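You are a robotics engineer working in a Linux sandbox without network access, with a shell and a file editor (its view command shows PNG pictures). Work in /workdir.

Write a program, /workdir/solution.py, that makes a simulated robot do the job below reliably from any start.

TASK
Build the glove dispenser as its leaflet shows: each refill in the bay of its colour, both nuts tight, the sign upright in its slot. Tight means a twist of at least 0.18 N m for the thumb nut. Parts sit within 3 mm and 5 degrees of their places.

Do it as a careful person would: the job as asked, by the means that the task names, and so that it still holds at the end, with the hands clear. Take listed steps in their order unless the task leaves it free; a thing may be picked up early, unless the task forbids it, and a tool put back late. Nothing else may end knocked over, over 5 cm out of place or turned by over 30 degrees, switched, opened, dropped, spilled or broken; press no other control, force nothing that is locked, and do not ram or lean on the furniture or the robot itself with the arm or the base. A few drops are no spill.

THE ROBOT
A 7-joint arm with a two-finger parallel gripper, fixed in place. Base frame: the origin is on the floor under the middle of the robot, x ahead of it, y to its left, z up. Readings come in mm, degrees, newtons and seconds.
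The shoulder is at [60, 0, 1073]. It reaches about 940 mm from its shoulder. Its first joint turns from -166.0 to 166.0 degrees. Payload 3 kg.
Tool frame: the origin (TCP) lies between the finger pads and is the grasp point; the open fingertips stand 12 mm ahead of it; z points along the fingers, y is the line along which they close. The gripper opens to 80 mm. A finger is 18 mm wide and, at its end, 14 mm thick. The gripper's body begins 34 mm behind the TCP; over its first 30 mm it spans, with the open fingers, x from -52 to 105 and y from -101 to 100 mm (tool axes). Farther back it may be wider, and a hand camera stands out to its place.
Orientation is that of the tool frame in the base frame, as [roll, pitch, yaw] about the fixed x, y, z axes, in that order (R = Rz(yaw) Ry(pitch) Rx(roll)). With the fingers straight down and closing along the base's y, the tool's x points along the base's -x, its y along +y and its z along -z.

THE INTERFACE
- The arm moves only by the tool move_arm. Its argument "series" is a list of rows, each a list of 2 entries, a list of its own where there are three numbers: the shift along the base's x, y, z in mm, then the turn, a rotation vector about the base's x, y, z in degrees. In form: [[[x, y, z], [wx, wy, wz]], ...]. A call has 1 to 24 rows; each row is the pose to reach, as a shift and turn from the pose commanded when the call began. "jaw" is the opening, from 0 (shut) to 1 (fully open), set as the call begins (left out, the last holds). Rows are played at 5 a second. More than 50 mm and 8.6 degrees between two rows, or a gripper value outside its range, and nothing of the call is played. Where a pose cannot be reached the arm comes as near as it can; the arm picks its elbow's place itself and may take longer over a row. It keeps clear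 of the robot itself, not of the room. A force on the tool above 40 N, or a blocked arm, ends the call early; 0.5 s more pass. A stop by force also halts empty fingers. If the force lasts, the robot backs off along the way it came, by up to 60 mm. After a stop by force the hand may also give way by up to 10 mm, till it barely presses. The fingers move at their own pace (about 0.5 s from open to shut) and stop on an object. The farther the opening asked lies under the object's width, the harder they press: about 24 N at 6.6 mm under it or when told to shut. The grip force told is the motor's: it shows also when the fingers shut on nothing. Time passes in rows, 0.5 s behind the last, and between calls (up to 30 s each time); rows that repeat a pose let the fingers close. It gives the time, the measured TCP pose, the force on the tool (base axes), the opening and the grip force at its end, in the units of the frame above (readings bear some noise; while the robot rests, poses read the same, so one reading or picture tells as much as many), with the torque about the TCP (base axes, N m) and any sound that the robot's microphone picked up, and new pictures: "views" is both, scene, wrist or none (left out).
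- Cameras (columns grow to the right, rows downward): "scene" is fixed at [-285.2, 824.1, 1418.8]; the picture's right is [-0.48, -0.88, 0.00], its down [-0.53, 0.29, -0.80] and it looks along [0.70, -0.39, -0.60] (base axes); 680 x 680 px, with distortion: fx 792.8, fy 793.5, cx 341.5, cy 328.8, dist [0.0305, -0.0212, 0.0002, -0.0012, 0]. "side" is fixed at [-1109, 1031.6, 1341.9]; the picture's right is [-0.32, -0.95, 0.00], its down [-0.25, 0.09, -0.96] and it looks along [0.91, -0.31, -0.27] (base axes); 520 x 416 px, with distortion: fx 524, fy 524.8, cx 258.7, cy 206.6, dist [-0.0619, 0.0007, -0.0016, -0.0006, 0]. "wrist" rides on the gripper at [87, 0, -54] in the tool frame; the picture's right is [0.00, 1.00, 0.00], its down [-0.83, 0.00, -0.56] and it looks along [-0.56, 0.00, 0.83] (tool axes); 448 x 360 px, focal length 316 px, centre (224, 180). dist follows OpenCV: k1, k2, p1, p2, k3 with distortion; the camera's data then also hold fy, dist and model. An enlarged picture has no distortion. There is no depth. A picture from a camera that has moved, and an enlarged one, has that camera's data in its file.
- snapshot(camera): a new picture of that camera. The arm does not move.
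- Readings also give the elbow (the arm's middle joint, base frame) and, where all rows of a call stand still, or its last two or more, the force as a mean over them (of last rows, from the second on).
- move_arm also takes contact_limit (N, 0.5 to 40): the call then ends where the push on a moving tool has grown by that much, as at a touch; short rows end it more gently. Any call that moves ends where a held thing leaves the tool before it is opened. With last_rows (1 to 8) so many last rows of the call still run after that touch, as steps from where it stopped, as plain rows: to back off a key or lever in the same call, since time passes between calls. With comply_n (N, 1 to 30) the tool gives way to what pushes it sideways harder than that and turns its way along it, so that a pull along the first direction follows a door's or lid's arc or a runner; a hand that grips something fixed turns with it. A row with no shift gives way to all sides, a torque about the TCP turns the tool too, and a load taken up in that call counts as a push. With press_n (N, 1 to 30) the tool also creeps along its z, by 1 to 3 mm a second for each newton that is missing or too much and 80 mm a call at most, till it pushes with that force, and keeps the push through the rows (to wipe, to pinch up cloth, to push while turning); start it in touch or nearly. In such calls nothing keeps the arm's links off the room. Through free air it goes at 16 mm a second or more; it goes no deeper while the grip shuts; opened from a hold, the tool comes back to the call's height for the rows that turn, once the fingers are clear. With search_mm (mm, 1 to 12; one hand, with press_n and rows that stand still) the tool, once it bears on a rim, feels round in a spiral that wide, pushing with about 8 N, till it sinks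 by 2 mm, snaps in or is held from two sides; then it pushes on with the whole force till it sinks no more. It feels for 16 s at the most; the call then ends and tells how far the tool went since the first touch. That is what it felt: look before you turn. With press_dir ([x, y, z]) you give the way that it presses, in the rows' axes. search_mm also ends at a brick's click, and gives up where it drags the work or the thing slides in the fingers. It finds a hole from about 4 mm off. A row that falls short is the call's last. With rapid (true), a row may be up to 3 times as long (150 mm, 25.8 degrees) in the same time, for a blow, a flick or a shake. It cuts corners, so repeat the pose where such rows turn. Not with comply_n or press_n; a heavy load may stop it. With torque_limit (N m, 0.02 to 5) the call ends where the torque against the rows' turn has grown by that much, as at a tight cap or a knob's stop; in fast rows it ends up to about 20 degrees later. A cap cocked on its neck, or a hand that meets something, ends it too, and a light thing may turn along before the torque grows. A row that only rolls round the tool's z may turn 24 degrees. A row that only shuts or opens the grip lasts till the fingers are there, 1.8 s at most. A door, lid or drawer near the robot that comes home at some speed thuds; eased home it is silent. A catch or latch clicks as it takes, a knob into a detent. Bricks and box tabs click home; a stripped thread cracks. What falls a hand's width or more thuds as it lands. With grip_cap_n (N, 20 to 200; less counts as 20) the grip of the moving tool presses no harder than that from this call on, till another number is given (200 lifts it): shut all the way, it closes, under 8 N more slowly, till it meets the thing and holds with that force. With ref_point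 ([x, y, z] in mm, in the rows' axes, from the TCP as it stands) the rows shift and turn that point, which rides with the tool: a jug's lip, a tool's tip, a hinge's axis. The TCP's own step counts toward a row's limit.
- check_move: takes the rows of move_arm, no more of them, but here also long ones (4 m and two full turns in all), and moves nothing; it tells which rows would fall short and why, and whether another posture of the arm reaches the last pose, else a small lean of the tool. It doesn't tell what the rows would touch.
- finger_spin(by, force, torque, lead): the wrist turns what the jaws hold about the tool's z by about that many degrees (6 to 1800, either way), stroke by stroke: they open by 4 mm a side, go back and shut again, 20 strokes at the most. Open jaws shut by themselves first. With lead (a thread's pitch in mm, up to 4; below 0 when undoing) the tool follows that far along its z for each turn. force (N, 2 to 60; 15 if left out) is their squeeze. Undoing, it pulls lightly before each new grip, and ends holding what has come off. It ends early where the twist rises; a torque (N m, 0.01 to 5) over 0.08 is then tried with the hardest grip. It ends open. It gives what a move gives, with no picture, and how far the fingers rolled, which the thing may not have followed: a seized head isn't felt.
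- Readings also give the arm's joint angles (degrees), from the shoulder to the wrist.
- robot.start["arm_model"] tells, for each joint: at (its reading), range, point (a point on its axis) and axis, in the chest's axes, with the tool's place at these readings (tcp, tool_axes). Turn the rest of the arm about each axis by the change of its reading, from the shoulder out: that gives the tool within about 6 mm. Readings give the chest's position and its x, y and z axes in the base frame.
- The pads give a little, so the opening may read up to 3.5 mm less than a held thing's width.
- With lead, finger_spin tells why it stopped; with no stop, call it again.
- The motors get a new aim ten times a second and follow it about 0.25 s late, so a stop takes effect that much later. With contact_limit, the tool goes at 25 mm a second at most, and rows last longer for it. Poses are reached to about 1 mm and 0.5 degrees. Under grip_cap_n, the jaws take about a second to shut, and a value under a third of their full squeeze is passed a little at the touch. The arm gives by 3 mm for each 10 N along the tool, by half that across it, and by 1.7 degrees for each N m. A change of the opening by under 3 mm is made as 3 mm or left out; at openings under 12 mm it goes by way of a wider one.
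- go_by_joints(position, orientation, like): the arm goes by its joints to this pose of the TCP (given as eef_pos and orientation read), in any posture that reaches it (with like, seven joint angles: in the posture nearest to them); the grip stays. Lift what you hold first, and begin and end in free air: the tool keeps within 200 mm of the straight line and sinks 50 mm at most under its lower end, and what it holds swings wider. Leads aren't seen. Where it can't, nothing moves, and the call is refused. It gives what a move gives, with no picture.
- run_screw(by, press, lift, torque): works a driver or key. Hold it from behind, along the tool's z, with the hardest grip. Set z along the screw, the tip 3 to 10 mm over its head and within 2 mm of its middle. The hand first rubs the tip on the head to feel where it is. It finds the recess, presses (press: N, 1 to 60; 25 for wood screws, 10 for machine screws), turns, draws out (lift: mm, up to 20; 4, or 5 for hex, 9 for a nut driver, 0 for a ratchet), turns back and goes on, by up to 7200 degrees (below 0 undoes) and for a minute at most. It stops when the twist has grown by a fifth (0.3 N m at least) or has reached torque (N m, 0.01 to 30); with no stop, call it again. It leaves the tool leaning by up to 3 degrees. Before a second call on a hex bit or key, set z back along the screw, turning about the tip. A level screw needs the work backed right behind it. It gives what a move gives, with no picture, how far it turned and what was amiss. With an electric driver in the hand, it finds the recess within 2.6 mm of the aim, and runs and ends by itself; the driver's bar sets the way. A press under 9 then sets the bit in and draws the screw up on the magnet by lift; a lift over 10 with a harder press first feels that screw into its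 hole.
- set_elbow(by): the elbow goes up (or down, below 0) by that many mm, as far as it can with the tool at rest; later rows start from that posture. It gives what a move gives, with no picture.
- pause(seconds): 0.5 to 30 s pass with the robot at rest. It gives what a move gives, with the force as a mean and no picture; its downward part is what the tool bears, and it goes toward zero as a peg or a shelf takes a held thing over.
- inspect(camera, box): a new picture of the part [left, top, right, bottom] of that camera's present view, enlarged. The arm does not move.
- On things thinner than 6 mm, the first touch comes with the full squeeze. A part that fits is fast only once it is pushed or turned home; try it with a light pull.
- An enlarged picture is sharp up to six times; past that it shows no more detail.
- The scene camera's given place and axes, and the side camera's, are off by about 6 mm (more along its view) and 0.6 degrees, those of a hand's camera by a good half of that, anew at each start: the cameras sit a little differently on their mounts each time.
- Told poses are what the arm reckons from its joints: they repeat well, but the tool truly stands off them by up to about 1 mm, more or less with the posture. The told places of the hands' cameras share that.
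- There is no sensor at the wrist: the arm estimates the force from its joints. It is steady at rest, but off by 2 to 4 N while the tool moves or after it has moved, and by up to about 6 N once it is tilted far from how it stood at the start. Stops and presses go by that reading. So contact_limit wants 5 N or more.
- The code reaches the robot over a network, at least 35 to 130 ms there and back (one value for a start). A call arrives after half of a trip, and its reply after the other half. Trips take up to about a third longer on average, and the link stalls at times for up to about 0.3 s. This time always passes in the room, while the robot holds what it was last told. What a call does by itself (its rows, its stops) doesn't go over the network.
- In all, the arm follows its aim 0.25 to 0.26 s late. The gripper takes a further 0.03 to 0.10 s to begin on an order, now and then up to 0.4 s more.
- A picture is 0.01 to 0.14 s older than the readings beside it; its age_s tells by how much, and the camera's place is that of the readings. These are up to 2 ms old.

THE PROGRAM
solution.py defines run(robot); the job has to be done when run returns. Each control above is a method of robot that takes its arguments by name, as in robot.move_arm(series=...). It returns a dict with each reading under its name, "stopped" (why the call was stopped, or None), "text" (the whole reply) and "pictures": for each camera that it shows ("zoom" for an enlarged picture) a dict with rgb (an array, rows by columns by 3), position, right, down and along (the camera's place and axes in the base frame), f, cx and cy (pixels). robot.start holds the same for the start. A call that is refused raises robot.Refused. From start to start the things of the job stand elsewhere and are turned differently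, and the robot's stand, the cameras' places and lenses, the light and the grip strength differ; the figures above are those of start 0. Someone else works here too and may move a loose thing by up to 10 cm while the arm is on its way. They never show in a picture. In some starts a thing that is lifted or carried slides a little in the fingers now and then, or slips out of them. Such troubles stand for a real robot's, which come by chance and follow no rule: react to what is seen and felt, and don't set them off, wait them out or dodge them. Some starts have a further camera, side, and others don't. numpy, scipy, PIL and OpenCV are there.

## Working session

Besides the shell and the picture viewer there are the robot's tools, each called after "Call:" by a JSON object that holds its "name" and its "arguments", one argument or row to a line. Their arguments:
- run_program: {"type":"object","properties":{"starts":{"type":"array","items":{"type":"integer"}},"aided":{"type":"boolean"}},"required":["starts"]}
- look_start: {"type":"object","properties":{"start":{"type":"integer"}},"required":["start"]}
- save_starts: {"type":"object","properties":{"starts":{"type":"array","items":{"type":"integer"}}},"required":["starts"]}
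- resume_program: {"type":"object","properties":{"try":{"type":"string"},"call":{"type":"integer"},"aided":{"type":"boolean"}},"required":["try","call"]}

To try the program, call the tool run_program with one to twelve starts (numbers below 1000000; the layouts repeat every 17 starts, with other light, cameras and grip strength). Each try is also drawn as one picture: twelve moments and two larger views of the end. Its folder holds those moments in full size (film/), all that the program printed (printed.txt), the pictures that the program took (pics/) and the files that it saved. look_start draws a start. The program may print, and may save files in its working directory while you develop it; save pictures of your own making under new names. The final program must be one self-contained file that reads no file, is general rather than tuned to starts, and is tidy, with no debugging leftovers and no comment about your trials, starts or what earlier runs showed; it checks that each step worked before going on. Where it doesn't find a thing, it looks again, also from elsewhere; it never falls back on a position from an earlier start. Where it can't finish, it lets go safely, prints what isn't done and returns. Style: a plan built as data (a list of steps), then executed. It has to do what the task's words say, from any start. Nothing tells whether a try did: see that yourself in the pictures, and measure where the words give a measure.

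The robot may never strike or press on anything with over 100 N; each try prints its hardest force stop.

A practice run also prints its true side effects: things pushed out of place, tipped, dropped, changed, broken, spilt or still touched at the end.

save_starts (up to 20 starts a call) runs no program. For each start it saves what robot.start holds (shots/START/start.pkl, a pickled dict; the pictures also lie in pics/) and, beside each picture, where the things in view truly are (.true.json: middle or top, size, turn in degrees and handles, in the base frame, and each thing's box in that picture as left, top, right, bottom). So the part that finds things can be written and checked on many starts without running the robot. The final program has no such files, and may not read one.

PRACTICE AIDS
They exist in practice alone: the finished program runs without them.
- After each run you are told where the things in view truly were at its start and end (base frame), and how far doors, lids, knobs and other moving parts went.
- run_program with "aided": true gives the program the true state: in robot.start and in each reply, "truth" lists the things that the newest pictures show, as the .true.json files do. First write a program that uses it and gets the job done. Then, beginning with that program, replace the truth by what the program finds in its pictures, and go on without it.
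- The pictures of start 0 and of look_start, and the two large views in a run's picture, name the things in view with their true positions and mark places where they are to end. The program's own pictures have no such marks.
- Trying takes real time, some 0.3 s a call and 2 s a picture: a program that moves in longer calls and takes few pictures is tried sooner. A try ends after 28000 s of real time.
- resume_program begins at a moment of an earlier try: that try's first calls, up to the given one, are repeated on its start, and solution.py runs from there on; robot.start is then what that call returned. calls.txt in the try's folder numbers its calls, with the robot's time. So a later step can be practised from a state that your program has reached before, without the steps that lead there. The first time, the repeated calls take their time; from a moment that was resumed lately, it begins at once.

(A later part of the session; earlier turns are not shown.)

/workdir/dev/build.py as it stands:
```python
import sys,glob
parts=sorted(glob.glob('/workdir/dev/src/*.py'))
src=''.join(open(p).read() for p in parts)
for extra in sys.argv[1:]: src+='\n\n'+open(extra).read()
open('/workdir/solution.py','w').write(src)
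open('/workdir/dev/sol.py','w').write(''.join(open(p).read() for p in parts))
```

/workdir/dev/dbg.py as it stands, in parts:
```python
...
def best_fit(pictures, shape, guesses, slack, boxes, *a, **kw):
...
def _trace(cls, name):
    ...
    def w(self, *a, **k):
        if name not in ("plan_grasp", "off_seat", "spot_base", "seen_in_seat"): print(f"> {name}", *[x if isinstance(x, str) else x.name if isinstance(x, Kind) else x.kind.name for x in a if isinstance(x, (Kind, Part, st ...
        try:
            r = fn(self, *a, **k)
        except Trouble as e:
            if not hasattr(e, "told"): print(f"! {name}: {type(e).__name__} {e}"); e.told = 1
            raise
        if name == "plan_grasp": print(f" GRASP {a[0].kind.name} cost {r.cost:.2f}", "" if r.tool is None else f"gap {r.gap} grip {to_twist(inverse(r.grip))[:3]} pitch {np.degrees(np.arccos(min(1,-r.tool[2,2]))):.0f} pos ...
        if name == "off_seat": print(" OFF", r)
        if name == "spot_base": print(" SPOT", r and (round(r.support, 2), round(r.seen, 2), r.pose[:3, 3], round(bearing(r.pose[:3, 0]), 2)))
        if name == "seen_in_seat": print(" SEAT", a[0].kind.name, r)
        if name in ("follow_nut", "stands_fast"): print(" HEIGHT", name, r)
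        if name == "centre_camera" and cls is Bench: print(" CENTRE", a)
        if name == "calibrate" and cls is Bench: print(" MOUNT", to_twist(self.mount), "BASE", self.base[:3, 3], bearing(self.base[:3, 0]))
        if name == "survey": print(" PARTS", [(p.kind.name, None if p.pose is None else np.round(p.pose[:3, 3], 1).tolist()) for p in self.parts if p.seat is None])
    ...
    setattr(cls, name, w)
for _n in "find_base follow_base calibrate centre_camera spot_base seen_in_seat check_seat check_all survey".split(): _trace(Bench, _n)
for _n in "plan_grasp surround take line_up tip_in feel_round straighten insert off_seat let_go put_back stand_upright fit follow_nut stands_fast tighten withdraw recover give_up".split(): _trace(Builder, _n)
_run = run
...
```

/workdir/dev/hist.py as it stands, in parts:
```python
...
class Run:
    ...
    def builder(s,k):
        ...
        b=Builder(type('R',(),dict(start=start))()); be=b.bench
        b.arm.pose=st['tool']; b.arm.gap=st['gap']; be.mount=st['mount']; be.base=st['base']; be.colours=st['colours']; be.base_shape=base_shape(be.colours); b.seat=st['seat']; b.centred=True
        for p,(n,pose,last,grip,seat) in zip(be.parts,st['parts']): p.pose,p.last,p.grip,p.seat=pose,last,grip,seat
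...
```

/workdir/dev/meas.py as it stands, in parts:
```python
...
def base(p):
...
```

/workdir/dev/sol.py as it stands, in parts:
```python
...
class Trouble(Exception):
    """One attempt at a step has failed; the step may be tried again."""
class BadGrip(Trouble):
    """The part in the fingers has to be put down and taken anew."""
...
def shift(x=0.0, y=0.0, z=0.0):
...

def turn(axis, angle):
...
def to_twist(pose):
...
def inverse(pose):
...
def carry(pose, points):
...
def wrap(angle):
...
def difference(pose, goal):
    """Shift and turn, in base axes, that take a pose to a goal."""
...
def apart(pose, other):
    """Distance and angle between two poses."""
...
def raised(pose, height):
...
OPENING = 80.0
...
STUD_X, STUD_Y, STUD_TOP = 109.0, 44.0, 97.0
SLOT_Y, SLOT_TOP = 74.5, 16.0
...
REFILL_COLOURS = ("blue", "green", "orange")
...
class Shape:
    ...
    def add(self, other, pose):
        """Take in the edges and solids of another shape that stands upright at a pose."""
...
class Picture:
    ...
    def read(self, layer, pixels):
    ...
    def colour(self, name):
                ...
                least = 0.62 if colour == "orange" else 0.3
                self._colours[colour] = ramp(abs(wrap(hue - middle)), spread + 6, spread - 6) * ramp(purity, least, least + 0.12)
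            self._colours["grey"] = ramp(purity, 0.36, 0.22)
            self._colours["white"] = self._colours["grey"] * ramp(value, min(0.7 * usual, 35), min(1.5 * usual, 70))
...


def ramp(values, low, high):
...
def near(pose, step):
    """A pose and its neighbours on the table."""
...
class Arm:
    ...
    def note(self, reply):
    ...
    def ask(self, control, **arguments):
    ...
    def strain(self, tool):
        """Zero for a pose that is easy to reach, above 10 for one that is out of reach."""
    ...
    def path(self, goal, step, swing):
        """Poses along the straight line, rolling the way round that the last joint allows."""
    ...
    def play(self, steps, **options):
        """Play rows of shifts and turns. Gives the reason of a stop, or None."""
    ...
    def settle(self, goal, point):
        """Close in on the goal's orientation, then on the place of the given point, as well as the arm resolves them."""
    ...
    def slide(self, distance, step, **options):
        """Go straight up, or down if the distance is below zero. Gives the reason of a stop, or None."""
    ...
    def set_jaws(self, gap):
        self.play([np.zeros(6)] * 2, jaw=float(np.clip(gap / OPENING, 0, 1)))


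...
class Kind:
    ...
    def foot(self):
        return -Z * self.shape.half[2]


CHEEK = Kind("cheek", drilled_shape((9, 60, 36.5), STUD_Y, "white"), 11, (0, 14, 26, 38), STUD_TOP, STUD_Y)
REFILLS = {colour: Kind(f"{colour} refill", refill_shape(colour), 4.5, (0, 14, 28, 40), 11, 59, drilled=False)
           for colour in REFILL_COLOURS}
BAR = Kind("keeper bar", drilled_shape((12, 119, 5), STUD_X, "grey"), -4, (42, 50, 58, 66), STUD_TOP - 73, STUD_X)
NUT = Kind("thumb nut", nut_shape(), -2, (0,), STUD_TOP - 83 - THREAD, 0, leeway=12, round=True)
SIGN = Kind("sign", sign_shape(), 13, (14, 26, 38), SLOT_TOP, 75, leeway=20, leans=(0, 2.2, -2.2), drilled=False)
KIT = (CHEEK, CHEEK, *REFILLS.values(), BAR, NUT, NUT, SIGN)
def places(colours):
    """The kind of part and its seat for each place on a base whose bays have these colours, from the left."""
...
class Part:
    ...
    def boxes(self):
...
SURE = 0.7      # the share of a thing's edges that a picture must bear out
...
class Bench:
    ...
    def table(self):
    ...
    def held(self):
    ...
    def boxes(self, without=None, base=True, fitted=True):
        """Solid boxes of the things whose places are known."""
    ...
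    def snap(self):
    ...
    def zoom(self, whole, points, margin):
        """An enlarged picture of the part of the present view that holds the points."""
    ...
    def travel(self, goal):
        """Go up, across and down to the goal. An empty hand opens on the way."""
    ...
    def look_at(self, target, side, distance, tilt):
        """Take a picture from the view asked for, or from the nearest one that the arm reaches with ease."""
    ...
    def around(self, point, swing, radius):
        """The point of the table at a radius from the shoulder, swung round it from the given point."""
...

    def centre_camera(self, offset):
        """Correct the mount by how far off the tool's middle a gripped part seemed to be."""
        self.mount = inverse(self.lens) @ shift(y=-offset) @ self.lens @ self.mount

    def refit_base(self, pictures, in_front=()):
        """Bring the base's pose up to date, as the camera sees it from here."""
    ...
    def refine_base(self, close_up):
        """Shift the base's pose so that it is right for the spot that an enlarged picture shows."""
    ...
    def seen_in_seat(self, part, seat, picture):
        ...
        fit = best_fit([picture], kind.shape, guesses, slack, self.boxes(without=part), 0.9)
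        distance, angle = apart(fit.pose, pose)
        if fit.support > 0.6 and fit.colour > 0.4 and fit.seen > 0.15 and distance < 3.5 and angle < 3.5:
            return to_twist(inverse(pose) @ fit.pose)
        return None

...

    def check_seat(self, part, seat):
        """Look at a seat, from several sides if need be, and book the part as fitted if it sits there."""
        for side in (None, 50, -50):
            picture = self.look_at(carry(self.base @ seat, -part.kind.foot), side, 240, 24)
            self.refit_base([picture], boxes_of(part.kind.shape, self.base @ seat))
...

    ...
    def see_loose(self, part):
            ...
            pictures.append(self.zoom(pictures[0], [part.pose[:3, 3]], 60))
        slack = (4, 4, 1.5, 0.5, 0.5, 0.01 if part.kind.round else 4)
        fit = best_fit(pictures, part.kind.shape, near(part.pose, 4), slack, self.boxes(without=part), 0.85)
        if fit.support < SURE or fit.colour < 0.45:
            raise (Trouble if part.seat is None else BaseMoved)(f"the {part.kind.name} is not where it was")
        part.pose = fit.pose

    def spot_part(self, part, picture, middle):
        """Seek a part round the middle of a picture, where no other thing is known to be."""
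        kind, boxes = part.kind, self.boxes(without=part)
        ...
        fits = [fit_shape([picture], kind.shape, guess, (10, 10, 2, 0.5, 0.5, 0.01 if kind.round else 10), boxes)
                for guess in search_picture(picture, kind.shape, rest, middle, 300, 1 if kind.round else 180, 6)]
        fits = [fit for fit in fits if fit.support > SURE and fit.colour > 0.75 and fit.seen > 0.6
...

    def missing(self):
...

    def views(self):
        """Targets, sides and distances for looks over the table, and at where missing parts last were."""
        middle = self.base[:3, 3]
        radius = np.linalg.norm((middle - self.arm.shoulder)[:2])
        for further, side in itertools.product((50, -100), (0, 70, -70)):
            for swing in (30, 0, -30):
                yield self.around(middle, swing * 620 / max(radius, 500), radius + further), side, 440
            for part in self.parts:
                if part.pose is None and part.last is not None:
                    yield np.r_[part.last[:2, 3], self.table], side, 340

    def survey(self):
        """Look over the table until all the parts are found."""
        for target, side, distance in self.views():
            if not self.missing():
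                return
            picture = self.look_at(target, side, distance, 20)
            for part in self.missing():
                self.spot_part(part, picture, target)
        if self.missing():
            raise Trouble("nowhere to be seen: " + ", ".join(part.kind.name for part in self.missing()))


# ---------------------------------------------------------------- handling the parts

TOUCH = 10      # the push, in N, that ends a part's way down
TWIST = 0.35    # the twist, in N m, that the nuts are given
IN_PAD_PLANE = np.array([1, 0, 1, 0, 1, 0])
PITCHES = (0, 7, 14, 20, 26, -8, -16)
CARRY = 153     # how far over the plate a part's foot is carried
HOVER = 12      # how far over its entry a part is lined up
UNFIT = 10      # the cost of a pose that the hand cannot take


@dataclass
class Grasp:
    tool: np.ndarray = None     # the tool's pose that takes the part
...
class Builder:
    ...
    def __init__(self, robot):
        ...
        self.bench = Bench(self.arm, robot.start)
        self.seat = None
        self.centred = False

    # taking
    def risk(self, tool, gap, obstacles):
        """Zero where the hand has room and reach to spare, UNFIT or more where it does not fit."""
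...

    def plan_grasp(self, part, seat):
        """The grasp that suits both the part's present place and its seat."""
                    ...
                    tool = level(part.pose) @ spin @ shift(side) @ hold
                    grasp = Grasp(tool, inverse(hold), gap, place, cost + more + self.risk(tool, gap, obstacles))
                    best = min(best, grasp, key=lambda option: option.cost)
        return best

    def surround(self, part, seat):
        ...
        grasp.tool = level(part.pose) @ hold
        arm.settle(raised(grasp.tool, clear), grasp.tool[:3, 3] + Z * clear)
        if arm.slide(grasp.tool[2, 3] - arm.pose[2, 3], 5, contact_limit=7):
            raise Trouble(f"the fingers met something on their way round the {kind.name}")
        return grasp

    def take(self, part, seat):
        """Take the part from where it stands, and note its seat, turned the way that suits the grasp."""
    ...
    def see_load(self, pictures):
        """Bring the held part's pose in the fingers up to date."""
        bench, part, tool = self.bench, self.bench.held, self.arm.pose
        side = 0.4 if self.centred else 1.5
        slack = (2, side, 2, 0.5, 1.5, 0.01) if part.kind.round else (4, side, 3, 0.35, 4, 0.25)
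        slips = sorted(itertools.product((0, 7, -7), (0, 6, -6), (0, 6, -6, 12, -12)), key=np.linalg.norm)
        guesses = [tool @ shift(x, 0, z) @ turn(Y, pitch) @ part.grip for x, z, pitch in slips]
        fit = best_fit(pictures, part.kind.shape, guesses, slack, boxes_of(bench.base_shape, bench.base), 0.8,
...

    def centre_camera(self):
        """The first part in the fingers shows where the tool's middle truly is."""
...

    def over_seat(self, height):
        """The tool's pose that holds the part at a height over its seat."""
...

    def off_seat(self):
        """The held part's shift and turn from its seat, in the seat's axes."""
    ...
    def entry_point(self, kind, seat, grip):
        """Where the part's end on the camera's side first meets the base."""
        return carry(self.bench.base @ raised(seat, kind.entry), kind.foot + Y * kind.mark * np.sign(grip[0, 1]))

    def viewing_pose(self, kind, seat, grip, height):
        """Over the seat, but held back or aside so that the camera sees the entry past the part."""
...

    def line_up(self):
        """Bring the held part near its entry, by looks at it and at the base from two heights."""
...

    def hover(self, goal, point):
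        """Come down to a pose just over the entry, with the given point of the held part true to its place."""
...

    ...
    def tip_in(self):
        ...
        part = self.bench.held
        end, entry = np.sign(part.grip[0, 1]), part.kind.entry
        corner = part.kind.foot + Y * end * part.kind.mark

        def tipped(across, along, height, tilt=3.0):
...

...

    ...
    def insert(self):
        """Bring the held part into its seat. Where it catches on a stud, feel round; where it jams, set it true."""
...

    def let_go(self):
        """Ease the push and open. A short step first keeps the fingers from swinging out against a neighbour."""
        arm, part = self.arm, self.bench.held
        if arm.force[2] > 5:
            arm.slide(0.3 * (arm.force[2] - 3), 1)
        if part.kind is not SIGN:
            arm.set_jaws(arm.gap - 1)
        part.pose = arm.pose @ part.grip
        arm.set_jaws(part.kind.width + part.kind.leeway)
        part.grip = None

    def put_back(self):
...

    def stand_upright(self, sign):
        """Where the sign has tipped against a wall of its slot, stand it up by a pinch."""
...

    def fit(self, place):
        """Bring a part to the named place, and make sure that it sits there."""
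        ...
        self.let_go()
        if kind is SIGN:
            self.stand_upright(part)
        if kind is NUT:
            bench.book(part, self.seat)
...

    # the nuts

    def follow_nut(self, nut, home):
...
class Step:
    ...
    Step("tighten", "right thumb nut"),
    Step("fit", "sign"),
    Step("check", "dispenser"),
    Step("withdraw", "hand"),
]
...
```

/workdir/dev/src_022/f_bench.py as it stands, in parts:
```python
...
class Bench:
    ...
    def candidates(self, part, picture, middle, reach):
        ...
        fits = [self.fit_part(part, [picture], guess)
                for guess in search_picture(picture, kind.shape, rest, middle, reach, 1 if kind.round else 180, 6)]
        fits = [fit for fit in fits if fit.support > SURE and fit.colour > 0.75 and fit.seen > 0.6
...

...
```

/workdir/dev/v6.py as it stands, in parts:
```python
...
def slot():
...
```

```bash
cd /workdir && cp -r dev/src dev/src_025 && python - <<'E'
import re
def sub(path, old, new, count=1):
    s=open(path).read()
    assert s.count(old)>=1, (path, old)
    assert count!=1 or s.count(old)==1, (path, old, s.count(old))
    open(path,'w').write(s.replace(old,new))
D,K,B,G,H=[f'dev/src/{n}.py' for n in ('d_arm','e_kit','f_bench','g_build','h_plan')]

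# arm
sub(D,'''        self.play([np.zeros(6)] * 2, jaw=float(np.clip(gap / OPENING, 0, 1)))
''','''        """A stop by force halts the fingers, so they are then told once more."""
        for _ in range(2):
            if not self.play([np.zeros(6)] * 2, jaw=float(np.clip(gap / OPENING, 0, 1))):
                return
''')

# kit
sub(K,'''        return -Z * self.shape.half[2]
''','''        return -Z * self.shape.half[2]

    def corner(self, grip):
        """The point of its foot that meets the base on the camera's side."""
        return self.foot + Y * self.mark * np.sign(grip[0, 1])
''')
sub(K,'11, (0, 14, 26, 38), STUD_TOP','11, (0, 14, 26, 38, 46, 52), STUD_TOP')
sub(K,'''4.5, (0, 14, 28, 40), 11, 59, drilled=False)
           for colour in REFILL_COLOURS}''','''4.5, (0, 14, 28, 40, 46, 51), 11, 59,
                        drilled=False) for colour in REFILL_COLOURS}''')
sub(K,'leans=(0, 2.2, -2.2)','leans=(0, 3.3, -3.3)')

# bench
sub(B,'''    def centre_camera(self, offset):
        """Correct the mount by how far off the tool's middle a gripped part seemed to be."""
        self.mount = inverse(self.lens) @ shift(y=-offset) @ self.lens @ self.mount

''','')
sub(B,'''        distance, angle = apart(fit.pose, pose)
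        if fit.support > 0.6 and fit.colour > 0.4 and fit.seen > 0.15 and distance < 3.5 and angle < 3.5:
''','''        distance, angle = apart(fit.pose @ shift(*kind.foot), pose @ shift(*kind.foot))
        clear = fit.support > (0.3 if kind is NUT else 0.6)     # a black nut hardly stands out from a dark table
        if clear and fit.colour > 0.4 and fit.seen > 0.15 and distance < 3.5 and angle < 4.3:
''')
sub(B,'''    def check_seat(self, part, seat):''','''    def check_seat(self, part, seat, sides=(None, 50, -50)):''')
sub(B,'''        for side in (None, 50, -50):
            picture = self.look_at(carry(self.base @ seat''','''        for side in sides:
            picture = self.look_at(carry(self.base @ seat''')
sub(B,'''        slack = (4, 4, 1.5, 0.5, 0.5, 0.01 if part.kind.round else 4)
        fit = best_fit(pictures, part.kind.shape, near(part.pose, 4), slack, self.boxes(without=part), 0.85)
        if fit.support < SURE or fit.colour < 0.45:
''','''        slack = {NUT: (4, 4, 1.5, 0.5, 0.5, 0.01), SIGN: (4, 4, 0.1, 0.1, 1, 4)}.get(part.kind, (4, 4, 1.5, 0.5, 0.5, 4))
        fit = best_fit(pictures, part.kind.shape, near(part.pose, 4), slack, self.boxes(without=part), 0.85,
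                       axes=part.pose[:3, :3])
        if fit.support < (0.58 if part.kind in (NUT, SIGN) else SURE) or fit.colour < 0.45:
''')
sub(B,'''    def spot_part(self, part, picture, middle):
        """Seek a part round the middle of a picture, where no other thing is known to be."""''','''    def spot_part(self, part, picture, middle, reach):
        """Seek a part within reach of a point of the table, where no other thing is known to be."""''')
sub(B,'rest, middle, 300, 1 if','rest, middle, reach, 1 if')
s=open(B).read()
i=s.index('    def views(self):')
s=s[:i]+'''    def views(self):
        """Targets, sides and distances for looks at where missing parts last were, and over the table."""
        middle = self.base[:3, 3]
        radius = np.linalg.norm((middle - self.arm.shoulder)[:2])
        for side in (0, 70, -70):
            for part in self.parts:
                if part.pose is None and part.last is not None:
                    yield np.r_[part.last[:2, 3], self.table], side, 400
            for further, swing in itertools.product((60, 190, -90), (30, -30, 0)):
                yield self.around(middle, swing * 620 / max(radius, 500), radius + further), side, 440

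    def confirm(self, part, side):
        """A drawing on the leaflet may pass for a nut from one side, but not from two."""
        place = part.pose[:3, 3]
        for other in (side + 45, side - 45):
            self.spot_part(part, self.look_at(place, other, 400, 22), place, 5)
            if part.pose is not None:
                return

    def survey(self):
        """Look over the table until all the parts are found."""
        for target, side, distance in self.views():
            sought = self.missing()
            if not sought:
                return
            picture = self.look_at(target, side, distance, 20)
            for part in sought:
                self.spot_part(part, picture, target, 300)
            for part in sought:
                if part.kind is NUT and part.pose is not None and (part.last is None or apart(part.pose, part.last)[0] > 6):
                    self.confirm(part, side)
        if self.missing():
            raise Trouble("nowhere to be seen: " + ", ".join(part.kind.name for part in self.missing()))


'''
open(B,'w').write(s)

# builder
sub(G,'''        self.seat = None
        self.centred = False
''','''        self.seat = None        # the place on the base of the part in hand
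        self.parting = None     # the tool's pose on the base when it last let go
        self.blocked = []       # the tool's poses that it could not come down to
''')
sub(G,'''    def plan_grasp(self, part, seat):''','''    def setbacks(self, tool):
        """How often the fingers have met something on their way to about this pose."""
        return sum(apart(tool, other)[0] < 10 and abs(tool[:3, 1] @ other[:3, 1]) > 0.8 for other in self.blocked)

    def plan_grasp(self, part, seat):''')
sub(G,'''                    grasp = Grasp(tool, inverse(hold), gap, place, cost + more + self.risk(tool, gap, obstacles))
                    best = min(best, grasp, key=lambda option: option.cost)
''','''                    total = cost + more + self.risk(tool, gap, obstacles) + 1.5 * self.setbacks(tool)
                    if total < best.cost:
                        best = Grasp(tool, inverse(hold), gap, place, total)
''')
sub(G,'''contact_limit=7):
            raise Trouble(f"the fingers met''','''contact_limit=7):
            self.blocked.append(grasp.tool)
            raise Trouble(f"the fingers met''')
sub(G,'''        """Bring the held part's pose in the fingers up to date."""
        bench, part, tool = self.bench, self.bench.held, self.arm.pose
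        side = 0.4 if self.centred else 1.5
        slack = (2, side, 2, 0.5, 1.5, 0.01) if part.kind.round else (4, side, 3, 0.35, 4, 0.25)
        slips = sorted(itertools.product((0, 7, -7), (0, 6, -6), (0, 6, -6, 12, -12)), key=np.linalg.norm)
''','''        """Bring the held part's pose in the fingers up to date. The sign shows edge-on, which hides how low it hangs."""
        bench, part, tool = self.bench, self.bench.held, self.arm.pose
        sinks = (0,) if part.kind is SIGN else (0, 6, -6)
        slack = (2, 1.5, 2, 0.5, 1.5, 0.01) if part.kind.round else (4, 1.5, max(sinks) / 2 + 0.05, 0.35, 4, 0.25)
        slips = sorted(itertools.product((0, 7, -7), sinks, (0, 6, -6, 12, -12)), key=np.linalg.norm)
''')
s=open(G).read()
i=s.index('    def centre_camera(self):'); j=s.index('    def over_seat(')
s=s[:i]+s[j:]
open(G,'w').write(s)
sub(G,'''        return carry(self.bench.base @ raised(seat, kind.entry), kind.foot + Y * kind.mark * np.sign(grip[0, 1]))''',
      '''        return carry(self.bench.base @ raised(seat, kind.entry), kind.corner(grip))''')
s=open(G).read()
i=s.index('    def line_up(self):'); j=s.index('    def hover(')
s=s[:i]+'''    def sight(self, height, go):
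        """Go to a height over the seat and look at the held part and the base. Gives the close-up of the entry."""
        arm, bench, part = self.arm, self.bench, self.bench.held
        kind, over = part.kind, self.over_seat(height)
        aside = difference(over, self.viewing_pose(kind, self.seat, part.grip, height))[:3]
        options = [shift(*(aside * share)) @ over for share in (1, 0.8, 0.6, 0.4, 0.2)]
        go(next((pose for pose in options if arm.strain(pose) < UNFIT), over))
        whole, entry, corner = bench.snap(), self.entry_point(kind, self.seat, part.grip), kind.corner(part.grip)
        if kind.round or kind is BAR:
            close, own = bench.zoom(whole, [entry], 45), bench.zoom(whole, [carry(part.pose, corner - kind.foot)], 70)
        else:
            close = own = bench.zoom(whole, [entry, carry(part.pose, corner)], 50)
        self.see_load([whole, own])
        bench.refit_base([whole, close])
        if self.risk(self.over_seat(4), kind.width, bench.boxes(without=part)) >= UNFIT:
            raise BadGrip(f"the hand cannot bring the {kind.name} home with this grip")
        return close

    def gauge(self):
        """Feel how low the sign hangs, by a light touch on the wall of its slot."""
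        arm, sign = self.arm, self.bench.held
        self.hover(self.over_seat(SLOT_TOP + 9) @ shift(y=4), SIGN.foot)
        if not arm.slide(-17, 1, contact_limit=6):
            raise Trouble("the sign misses the wall of its slot")
        sign.grip = shift(z=self.off_seat()[2] - SLOT_TOP + 1) @ sign.grip
        arm.slide(HOVER, 3)

    def line_up(self):
        """Bring the held part near its entry, by looks from two heights."""
        kind = self.bench.held.kind
        self.sight(CARRY - carry(self.seat, kind.foot)[2], self.bench.travel)
        if kind is SIGN:
            self.gauge()
        self.bench.refine_base(self.sight(kind.entry + HOVER, self.arm.move))

'''+s[j:]
open(G,'w').write(s)
sub(G,'''        end, entry = np.sign(part.grip[0, 1]), part.kind.entry
        corner = part.kind.foot + Y * end * part.kind.mark
''','''        corner, entry = part.kind.corner(part.grip), part.kind.entry
        end = np.sign(corner[1])
''')
sub(G,'''    def let_go(self):
        """Ease the push and open. A short step first keeps the fingers from swinging out against a neighbour."""
        arm, part = self.arm, self.bench.held
        if arm.force[2] > 5:
            arm.slide(0.3 * (arm.force[2] - 3), 1)
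        if part.kind is not SIGN:
            arm.set_jaws(arm.gap - 1)
        part.pose = arm.pose @ part.grip
        arm.set_jaws(part.kind.width + part.kind.leeway)
        part.grip = None
''','''    def open_round(self, kind):
        """Open in two steps, so that the fingers neither swing out against a neighbour nor flick the sign over."""
        arm = self.arm
        if kind is SIGN:
            arm.set_jaws(SIGN.width + 3.5)
            arm.note(arm.ask("pause", seconds=1.5))
        else:
            arm.set_jaws(arm.gap - 1)
        arm.set_jaws(kind.width + kind.leeway)

    def let_go(self):
        arm, part = self.arm, self.bench.held
        if arm.force[2] > 5:
            arm.slide(0.3 * (arm.force[2] - 3), 1)
        self.parting = inverse(self.bench.base) @ arm.pose
        part.pose, part.grip = arm.pose @ part.grip, None
        self.open_round(part.kind)
''')
s=open(G).read()
i=s.index('    def stand_upright(self, sign):'); j=s.index('    def fit(self, place):')
s=s[:i]+s[j:]
open(G,'w').write(s)
sub(G,'''        if kind is SIGN:
            self.stand_upright(part)
''','')
sub(G,'''    # the nuts
''','''    def steady(self, place):
        """The slot lets the sign lean. If it does, stand it upright between the nearly shut fingers."""
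        arm, bench = self.arm, self.bench
        sign, seat = next(part for part in bench.parts if part.kind is SIGN), places(bench.colours)[place][1]
        for _ in range(3):
            if not bench.check_seat(sign, seat, (50, -50, 0)):
                raise Trouble("the sign does not sit in its place")
            if apart(sign.seat, seat)[1] < 1.7:
                return
            tool = bench.base @ self.parting
            bench.travel(raised(tool, 40))
            if arm.slide(-40, 5, contact_limit=7):
                raise Trouble("the fingers met something on their way round the sign")
            arm.settle(tool, tool[:3, 3])
            self.open_round(SIGN)
            arm.slide(40, 8)
        raise Trouble("the sign does not stay upright")

    # the nuts
''')
sub(H,'''    Step("fit", "sign"),
''','''    Step("fit", "sign"),
    Step("steady", "sign"),
''')
sub('dev/dbg.py','calibrate centre_camera spot_base','calibrate confirm spot_base')
sub('dev/dbg.py','put_back stand_upright fit','put_back steady gauge fit')
sub('dev/dbg.py','''        if name == "centre_camera" and cls is Bench: print(" CENTRE", a)
''','''        if name == "confirm": print(" CONFIRM", None if a[0].pose is None else a[0].pose[:3, 3])
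''')
sub('dev/hist.py','; b.centred=True','')
E
python dev/build.py dev/dbg.py && python -c "import ast;ast.parse(open('solution.py').read())" && awk 'length>122' dev/sol.py | cut -c1-60; grep -n "centre" dev/sol.py
```

```text
                self._colours[colour] = ramp(abs(wrap(hue - 
                if part.kind is NUT and part.pose is not Non
```

```bash
cd /workdir && cat > dev/ed.py <<'E'
D,K,B,G,H,V,S,A=[f'/workdir/dev/src/{n}.py' for n in ('d_arm','e_kit','f_bench','g_build','h_plan','c_vision','b_shapes','a_geometry')]
def sub(path, old, new):
    s=open(path).read()
    assert s.count(old)==1, (path, old, s.count(old))
    open(path,'w').write(s.replace(old,new))
def between(path, a, b, new):
    s=open(path).read(); i=s.index(a); j=s.index(b,i) if b else len(s)
    open(path,'w').write(s[:i]+new+s[j:])
E
python - <<'E'
import sys; sys.path.insert(0,'dev')
from ed import *
sub(G,'''        self.parting = None     # the tool's pose on the base when it last let go
''','')
sub(G,'''        self.parting = inverse(self.bench.base) @ arm.pose
''','')
sub(G,'''            tool = bench.base @ self.parting
            bench.travel(raised(tool, 40))
            if arm.slide(-40, 5, contact_limit=7):
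                raise Trouble("the fingers met something on their way round the sign")
            arm.settle(tool, tool[:3, 3])
            self.open_round(SIGN)
''','''            sign.pose = bench.base @ seat
            tool = self.plan_grasp(sign, seat).tool
            if tool is None:
                raise Trouble("no room to reach the sign")
            bench.travel(raised(tool, 40))
            self.come_down(tool, 40, SIGN)
            self.open_round(SIGN)
''')
sub(G,'''        arm.settle(raised(grasp.tool, clear), grasp.tool[:3, 3] + Z * clear)
        if arm.slide(grasp.tool[2, 3] - arm.pose[2, 3], 5, contact_limit=7):
            self.blocked.append(grasp.tool)
            raise Trouble(f"the fingers met something on their way round the {kind.name}")
        return grasp
''','''        self.come_down(grasp.tool, clear, kind)
        return grasp

    def come_down(self, tool, height, kind):
        """Lower the open fingers round a part, from a height over the tool's pose."""
        self.arm.settle(raised(tool, height), tool[:3, 3] + Z * height)
        if self.arm.slide(tool[2, 3] - self.arm.pose[2, 3], 5, contact_limit=7):
            self.blocked.append(tool)
            raise Trouble(f"the fingers met something on their way round the {kind.name}")
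''')
sub(B,'''            for part in sought:
                if part.kind is NUT and part.pose is not None and (part.last is None or apart(part.pose, part.last)[0] > 6):
                    self.confirm(part, side)
''','''            for nut in (part for part in sought if part.kind is NUT and part.pose is not None):
                self.confirm(nut, side)
''')
sub(V,'''                self._colours[colour] = ramp(abs(wrap(hue - middle)), spread + 6, spread - 6) * ramp(purity, least, least + 0.12)
''','''                akin = ramp(abs(wrap(hue - middle)), spread + 6, spread - 6)
                self._colours[colour] = akin * ramp(purity, least, least + 0.12)
''')
E
python dev/build.py dev/dbg.py; cd dev; python - <<'E'
from hist import *
import time
# grasp for start 22's moved refill
r=Run('025_start22'); k=max(r.states); b=r.builder(k); be=b.bench
P={'blue refill':(255.9,722.7,758.1,135),'green refill':(306.3,704.9,758.3,134),'orange refill':(352.3,657.3,758.3,134)}
for p in be.parts:
    if p.kind.name in P: x,y,z,a=P[p.kind.name]; p.pose=shift(x,y,z)@turn(Z,a)
blue=be.parts[2]; t=time.time()
g=b.plan_grasp(blue,places(be.colours)['blue refill'][1]); print(g.cost,g.gap,None if g.tool is None else to_twist(inverse(g.grip)),time.time()-t)
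# the leaflet nut in starts 15, 18
for name in ('025_start15','025_start18'):
    r=Run(name); print([ (n,f.split('/')[-1]) for n,f in r.files.items() if n<60])
E
```

```text
3.1128869833134494 58.0 [ -0.    51.    31.5  127.28 127.28   0.  ] 0.1935896873474121
[(2, '002_scene.png'), (6, '006_wrist.png'), (9, '010_wrist.png'), (12, '014_wrist.png'), (16, '019_wrist.png'), (19, '023_wrist.png'), (21, '025_wrist.png'), (22, '026_zoom.png'), (23, '027_zoom.png'), (26, '031_wrist.png'), (30, '036_wrist.png'), (33, '040_wrist.png'), (36, '044_wrist.png'), (39, '048_wrist.png'), (43, '053_wrist.png'), (46, '056_wrist.png'), (55, '067_wrist.png'), (57, '069_wrist.png'), (58, '070_zoom.png')]
[(2, '002_scene.png'), (6, '007_wrist.png'), (9, '011_wrist.png'), (12, '014_wrist.png'), (15, '018_wrist.png'), (18, '022_wrist.png'), (20, '024_wrist.png'), (21, '025_zoom.png'), (22, '026_zoom.png'), (25, '030_wrist.png'), (29, '035_wrist.png'), (33, '040_wrist.png'), (37, '045_wrist.png'), (41, '050_wrist.png'), (45, '055_wrist.png'), (48, '059_wrist.png'), (58, '071_wrist.png')]
```

```bash
cd /workdir && sed -i 's/place, 5)/place, 6)/' dev/src/f_bench.py && cat > dev/names.py <<'E'
import ast,builtins,sys
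src=open('/workdir/dev/sol.py').read(); t=ast.parse(src)
defined=set(dir(builtins)); attrs=set(); used_attrs={}
for n in ast.walk(t):
    if isinstance(n,(ast.FunctionDef,ast.ClassDef)): defined.add(n.name); attrs.add(n.name)
    if isinstance(n,ast.Name) and isinstance(n.ctx,ast.Store): defined.add(n.id); attrs.add(n.id)
    if isinstance(n,ast.arg): defined.add(n.arg)
    if isinstance(n,ast.alias): defined.add((n.asname or n.name).split('.')[0])
    if isinstance(n,ast.ExceptHandler) and n.name: defined.add(n.name)
    if isinstance(n,ast.Attribute) and isinstance(n.ctx,ast.Store): attrs.add(n.attr)
loads=set()
for n in ast.walk(t):
    if isinstance(n,ast.Name) and isinstance(n.ctx,ast.Load):
        loads.add(n.id)
        if n.id not in defined: print('undefined',n.id,n.lineno)
    if isinstance(n,ast.Attribute):
        loads.add(n.attr)
        v=n.value; root=v.id if isinstance(v,ast.Name) else v.attr if isinstance(v,ast.Attribute) else None
        if root in('self','arm','bench','part','kind','grasp','fit','sign','nut') and n.attr not in attrs: print('attr?',root,n.attr,n.lineno)
import symtable
def walk(s):
    for sym in s.get_symbols():
        if s.get_type()=='function' and sym.is_global() and sym.get_name() not in G and sym.get_name() not in dir(builtins): print('global?',s.get_name(),sym.get_name())
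        if s.get_type()=='function' and sym.is_local() and not sym.is_referenced() and not sym.is_free() and sym.get_name() not in('_','self','.0') and not any(sym.get_name() in c.get_identifiers() for c in s.get_children()): print('unused',s.get_name(),sym.get_name())
    for c in s.get_children(): walk(c)
top=symtable.symtable(src,'s','exec'); G=set(top.get_identifiers()); walk(top)
for n in ast.walk(t):
    if isinstance(n,ast.FunctionDef) and n.name not in loads and not n.name.startswith('__') and f'"{n.name}"' not in src: print('never called',n.name)
for n in t.body:
    if isinstance(n,ast.Assign):
        for x in ast.walk(n.targets[0]):
            if isinstance(x,ast.Name) and x.id not in loads: print('unused const',x.id)
print('long',[i+1 for i,l in enumerate(src.splitlines()) if len(l)>122], 'lines',len(src.splitlines()))
E
python dev/build.py dev/dbg.py; python dev/names.py
```

```text
unused ring up
unused paint colour
unused paint face
unused edges_from number
unused finger_boxes gap
unused boxes_of pose
unused near pose
unused layer inside
unused search_terms total
unused boxes without
unused boxes fitted
unused look_at distance
unused look_at tilt
unused spot_base boxes
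unused calibrate whole
unused residuals mount
unused residuals base
unused spot_part boxes
unused sight aside
unused tip_in origin
never called run
unused const HALF_TURN
long [] lines 1653
```

```bash
cd /workdir && sed -i '/^HALF_TURN/d' dev/src/a_geometry.py && python dev/build.py dev/dbg.py
```

```text
(no output)
```

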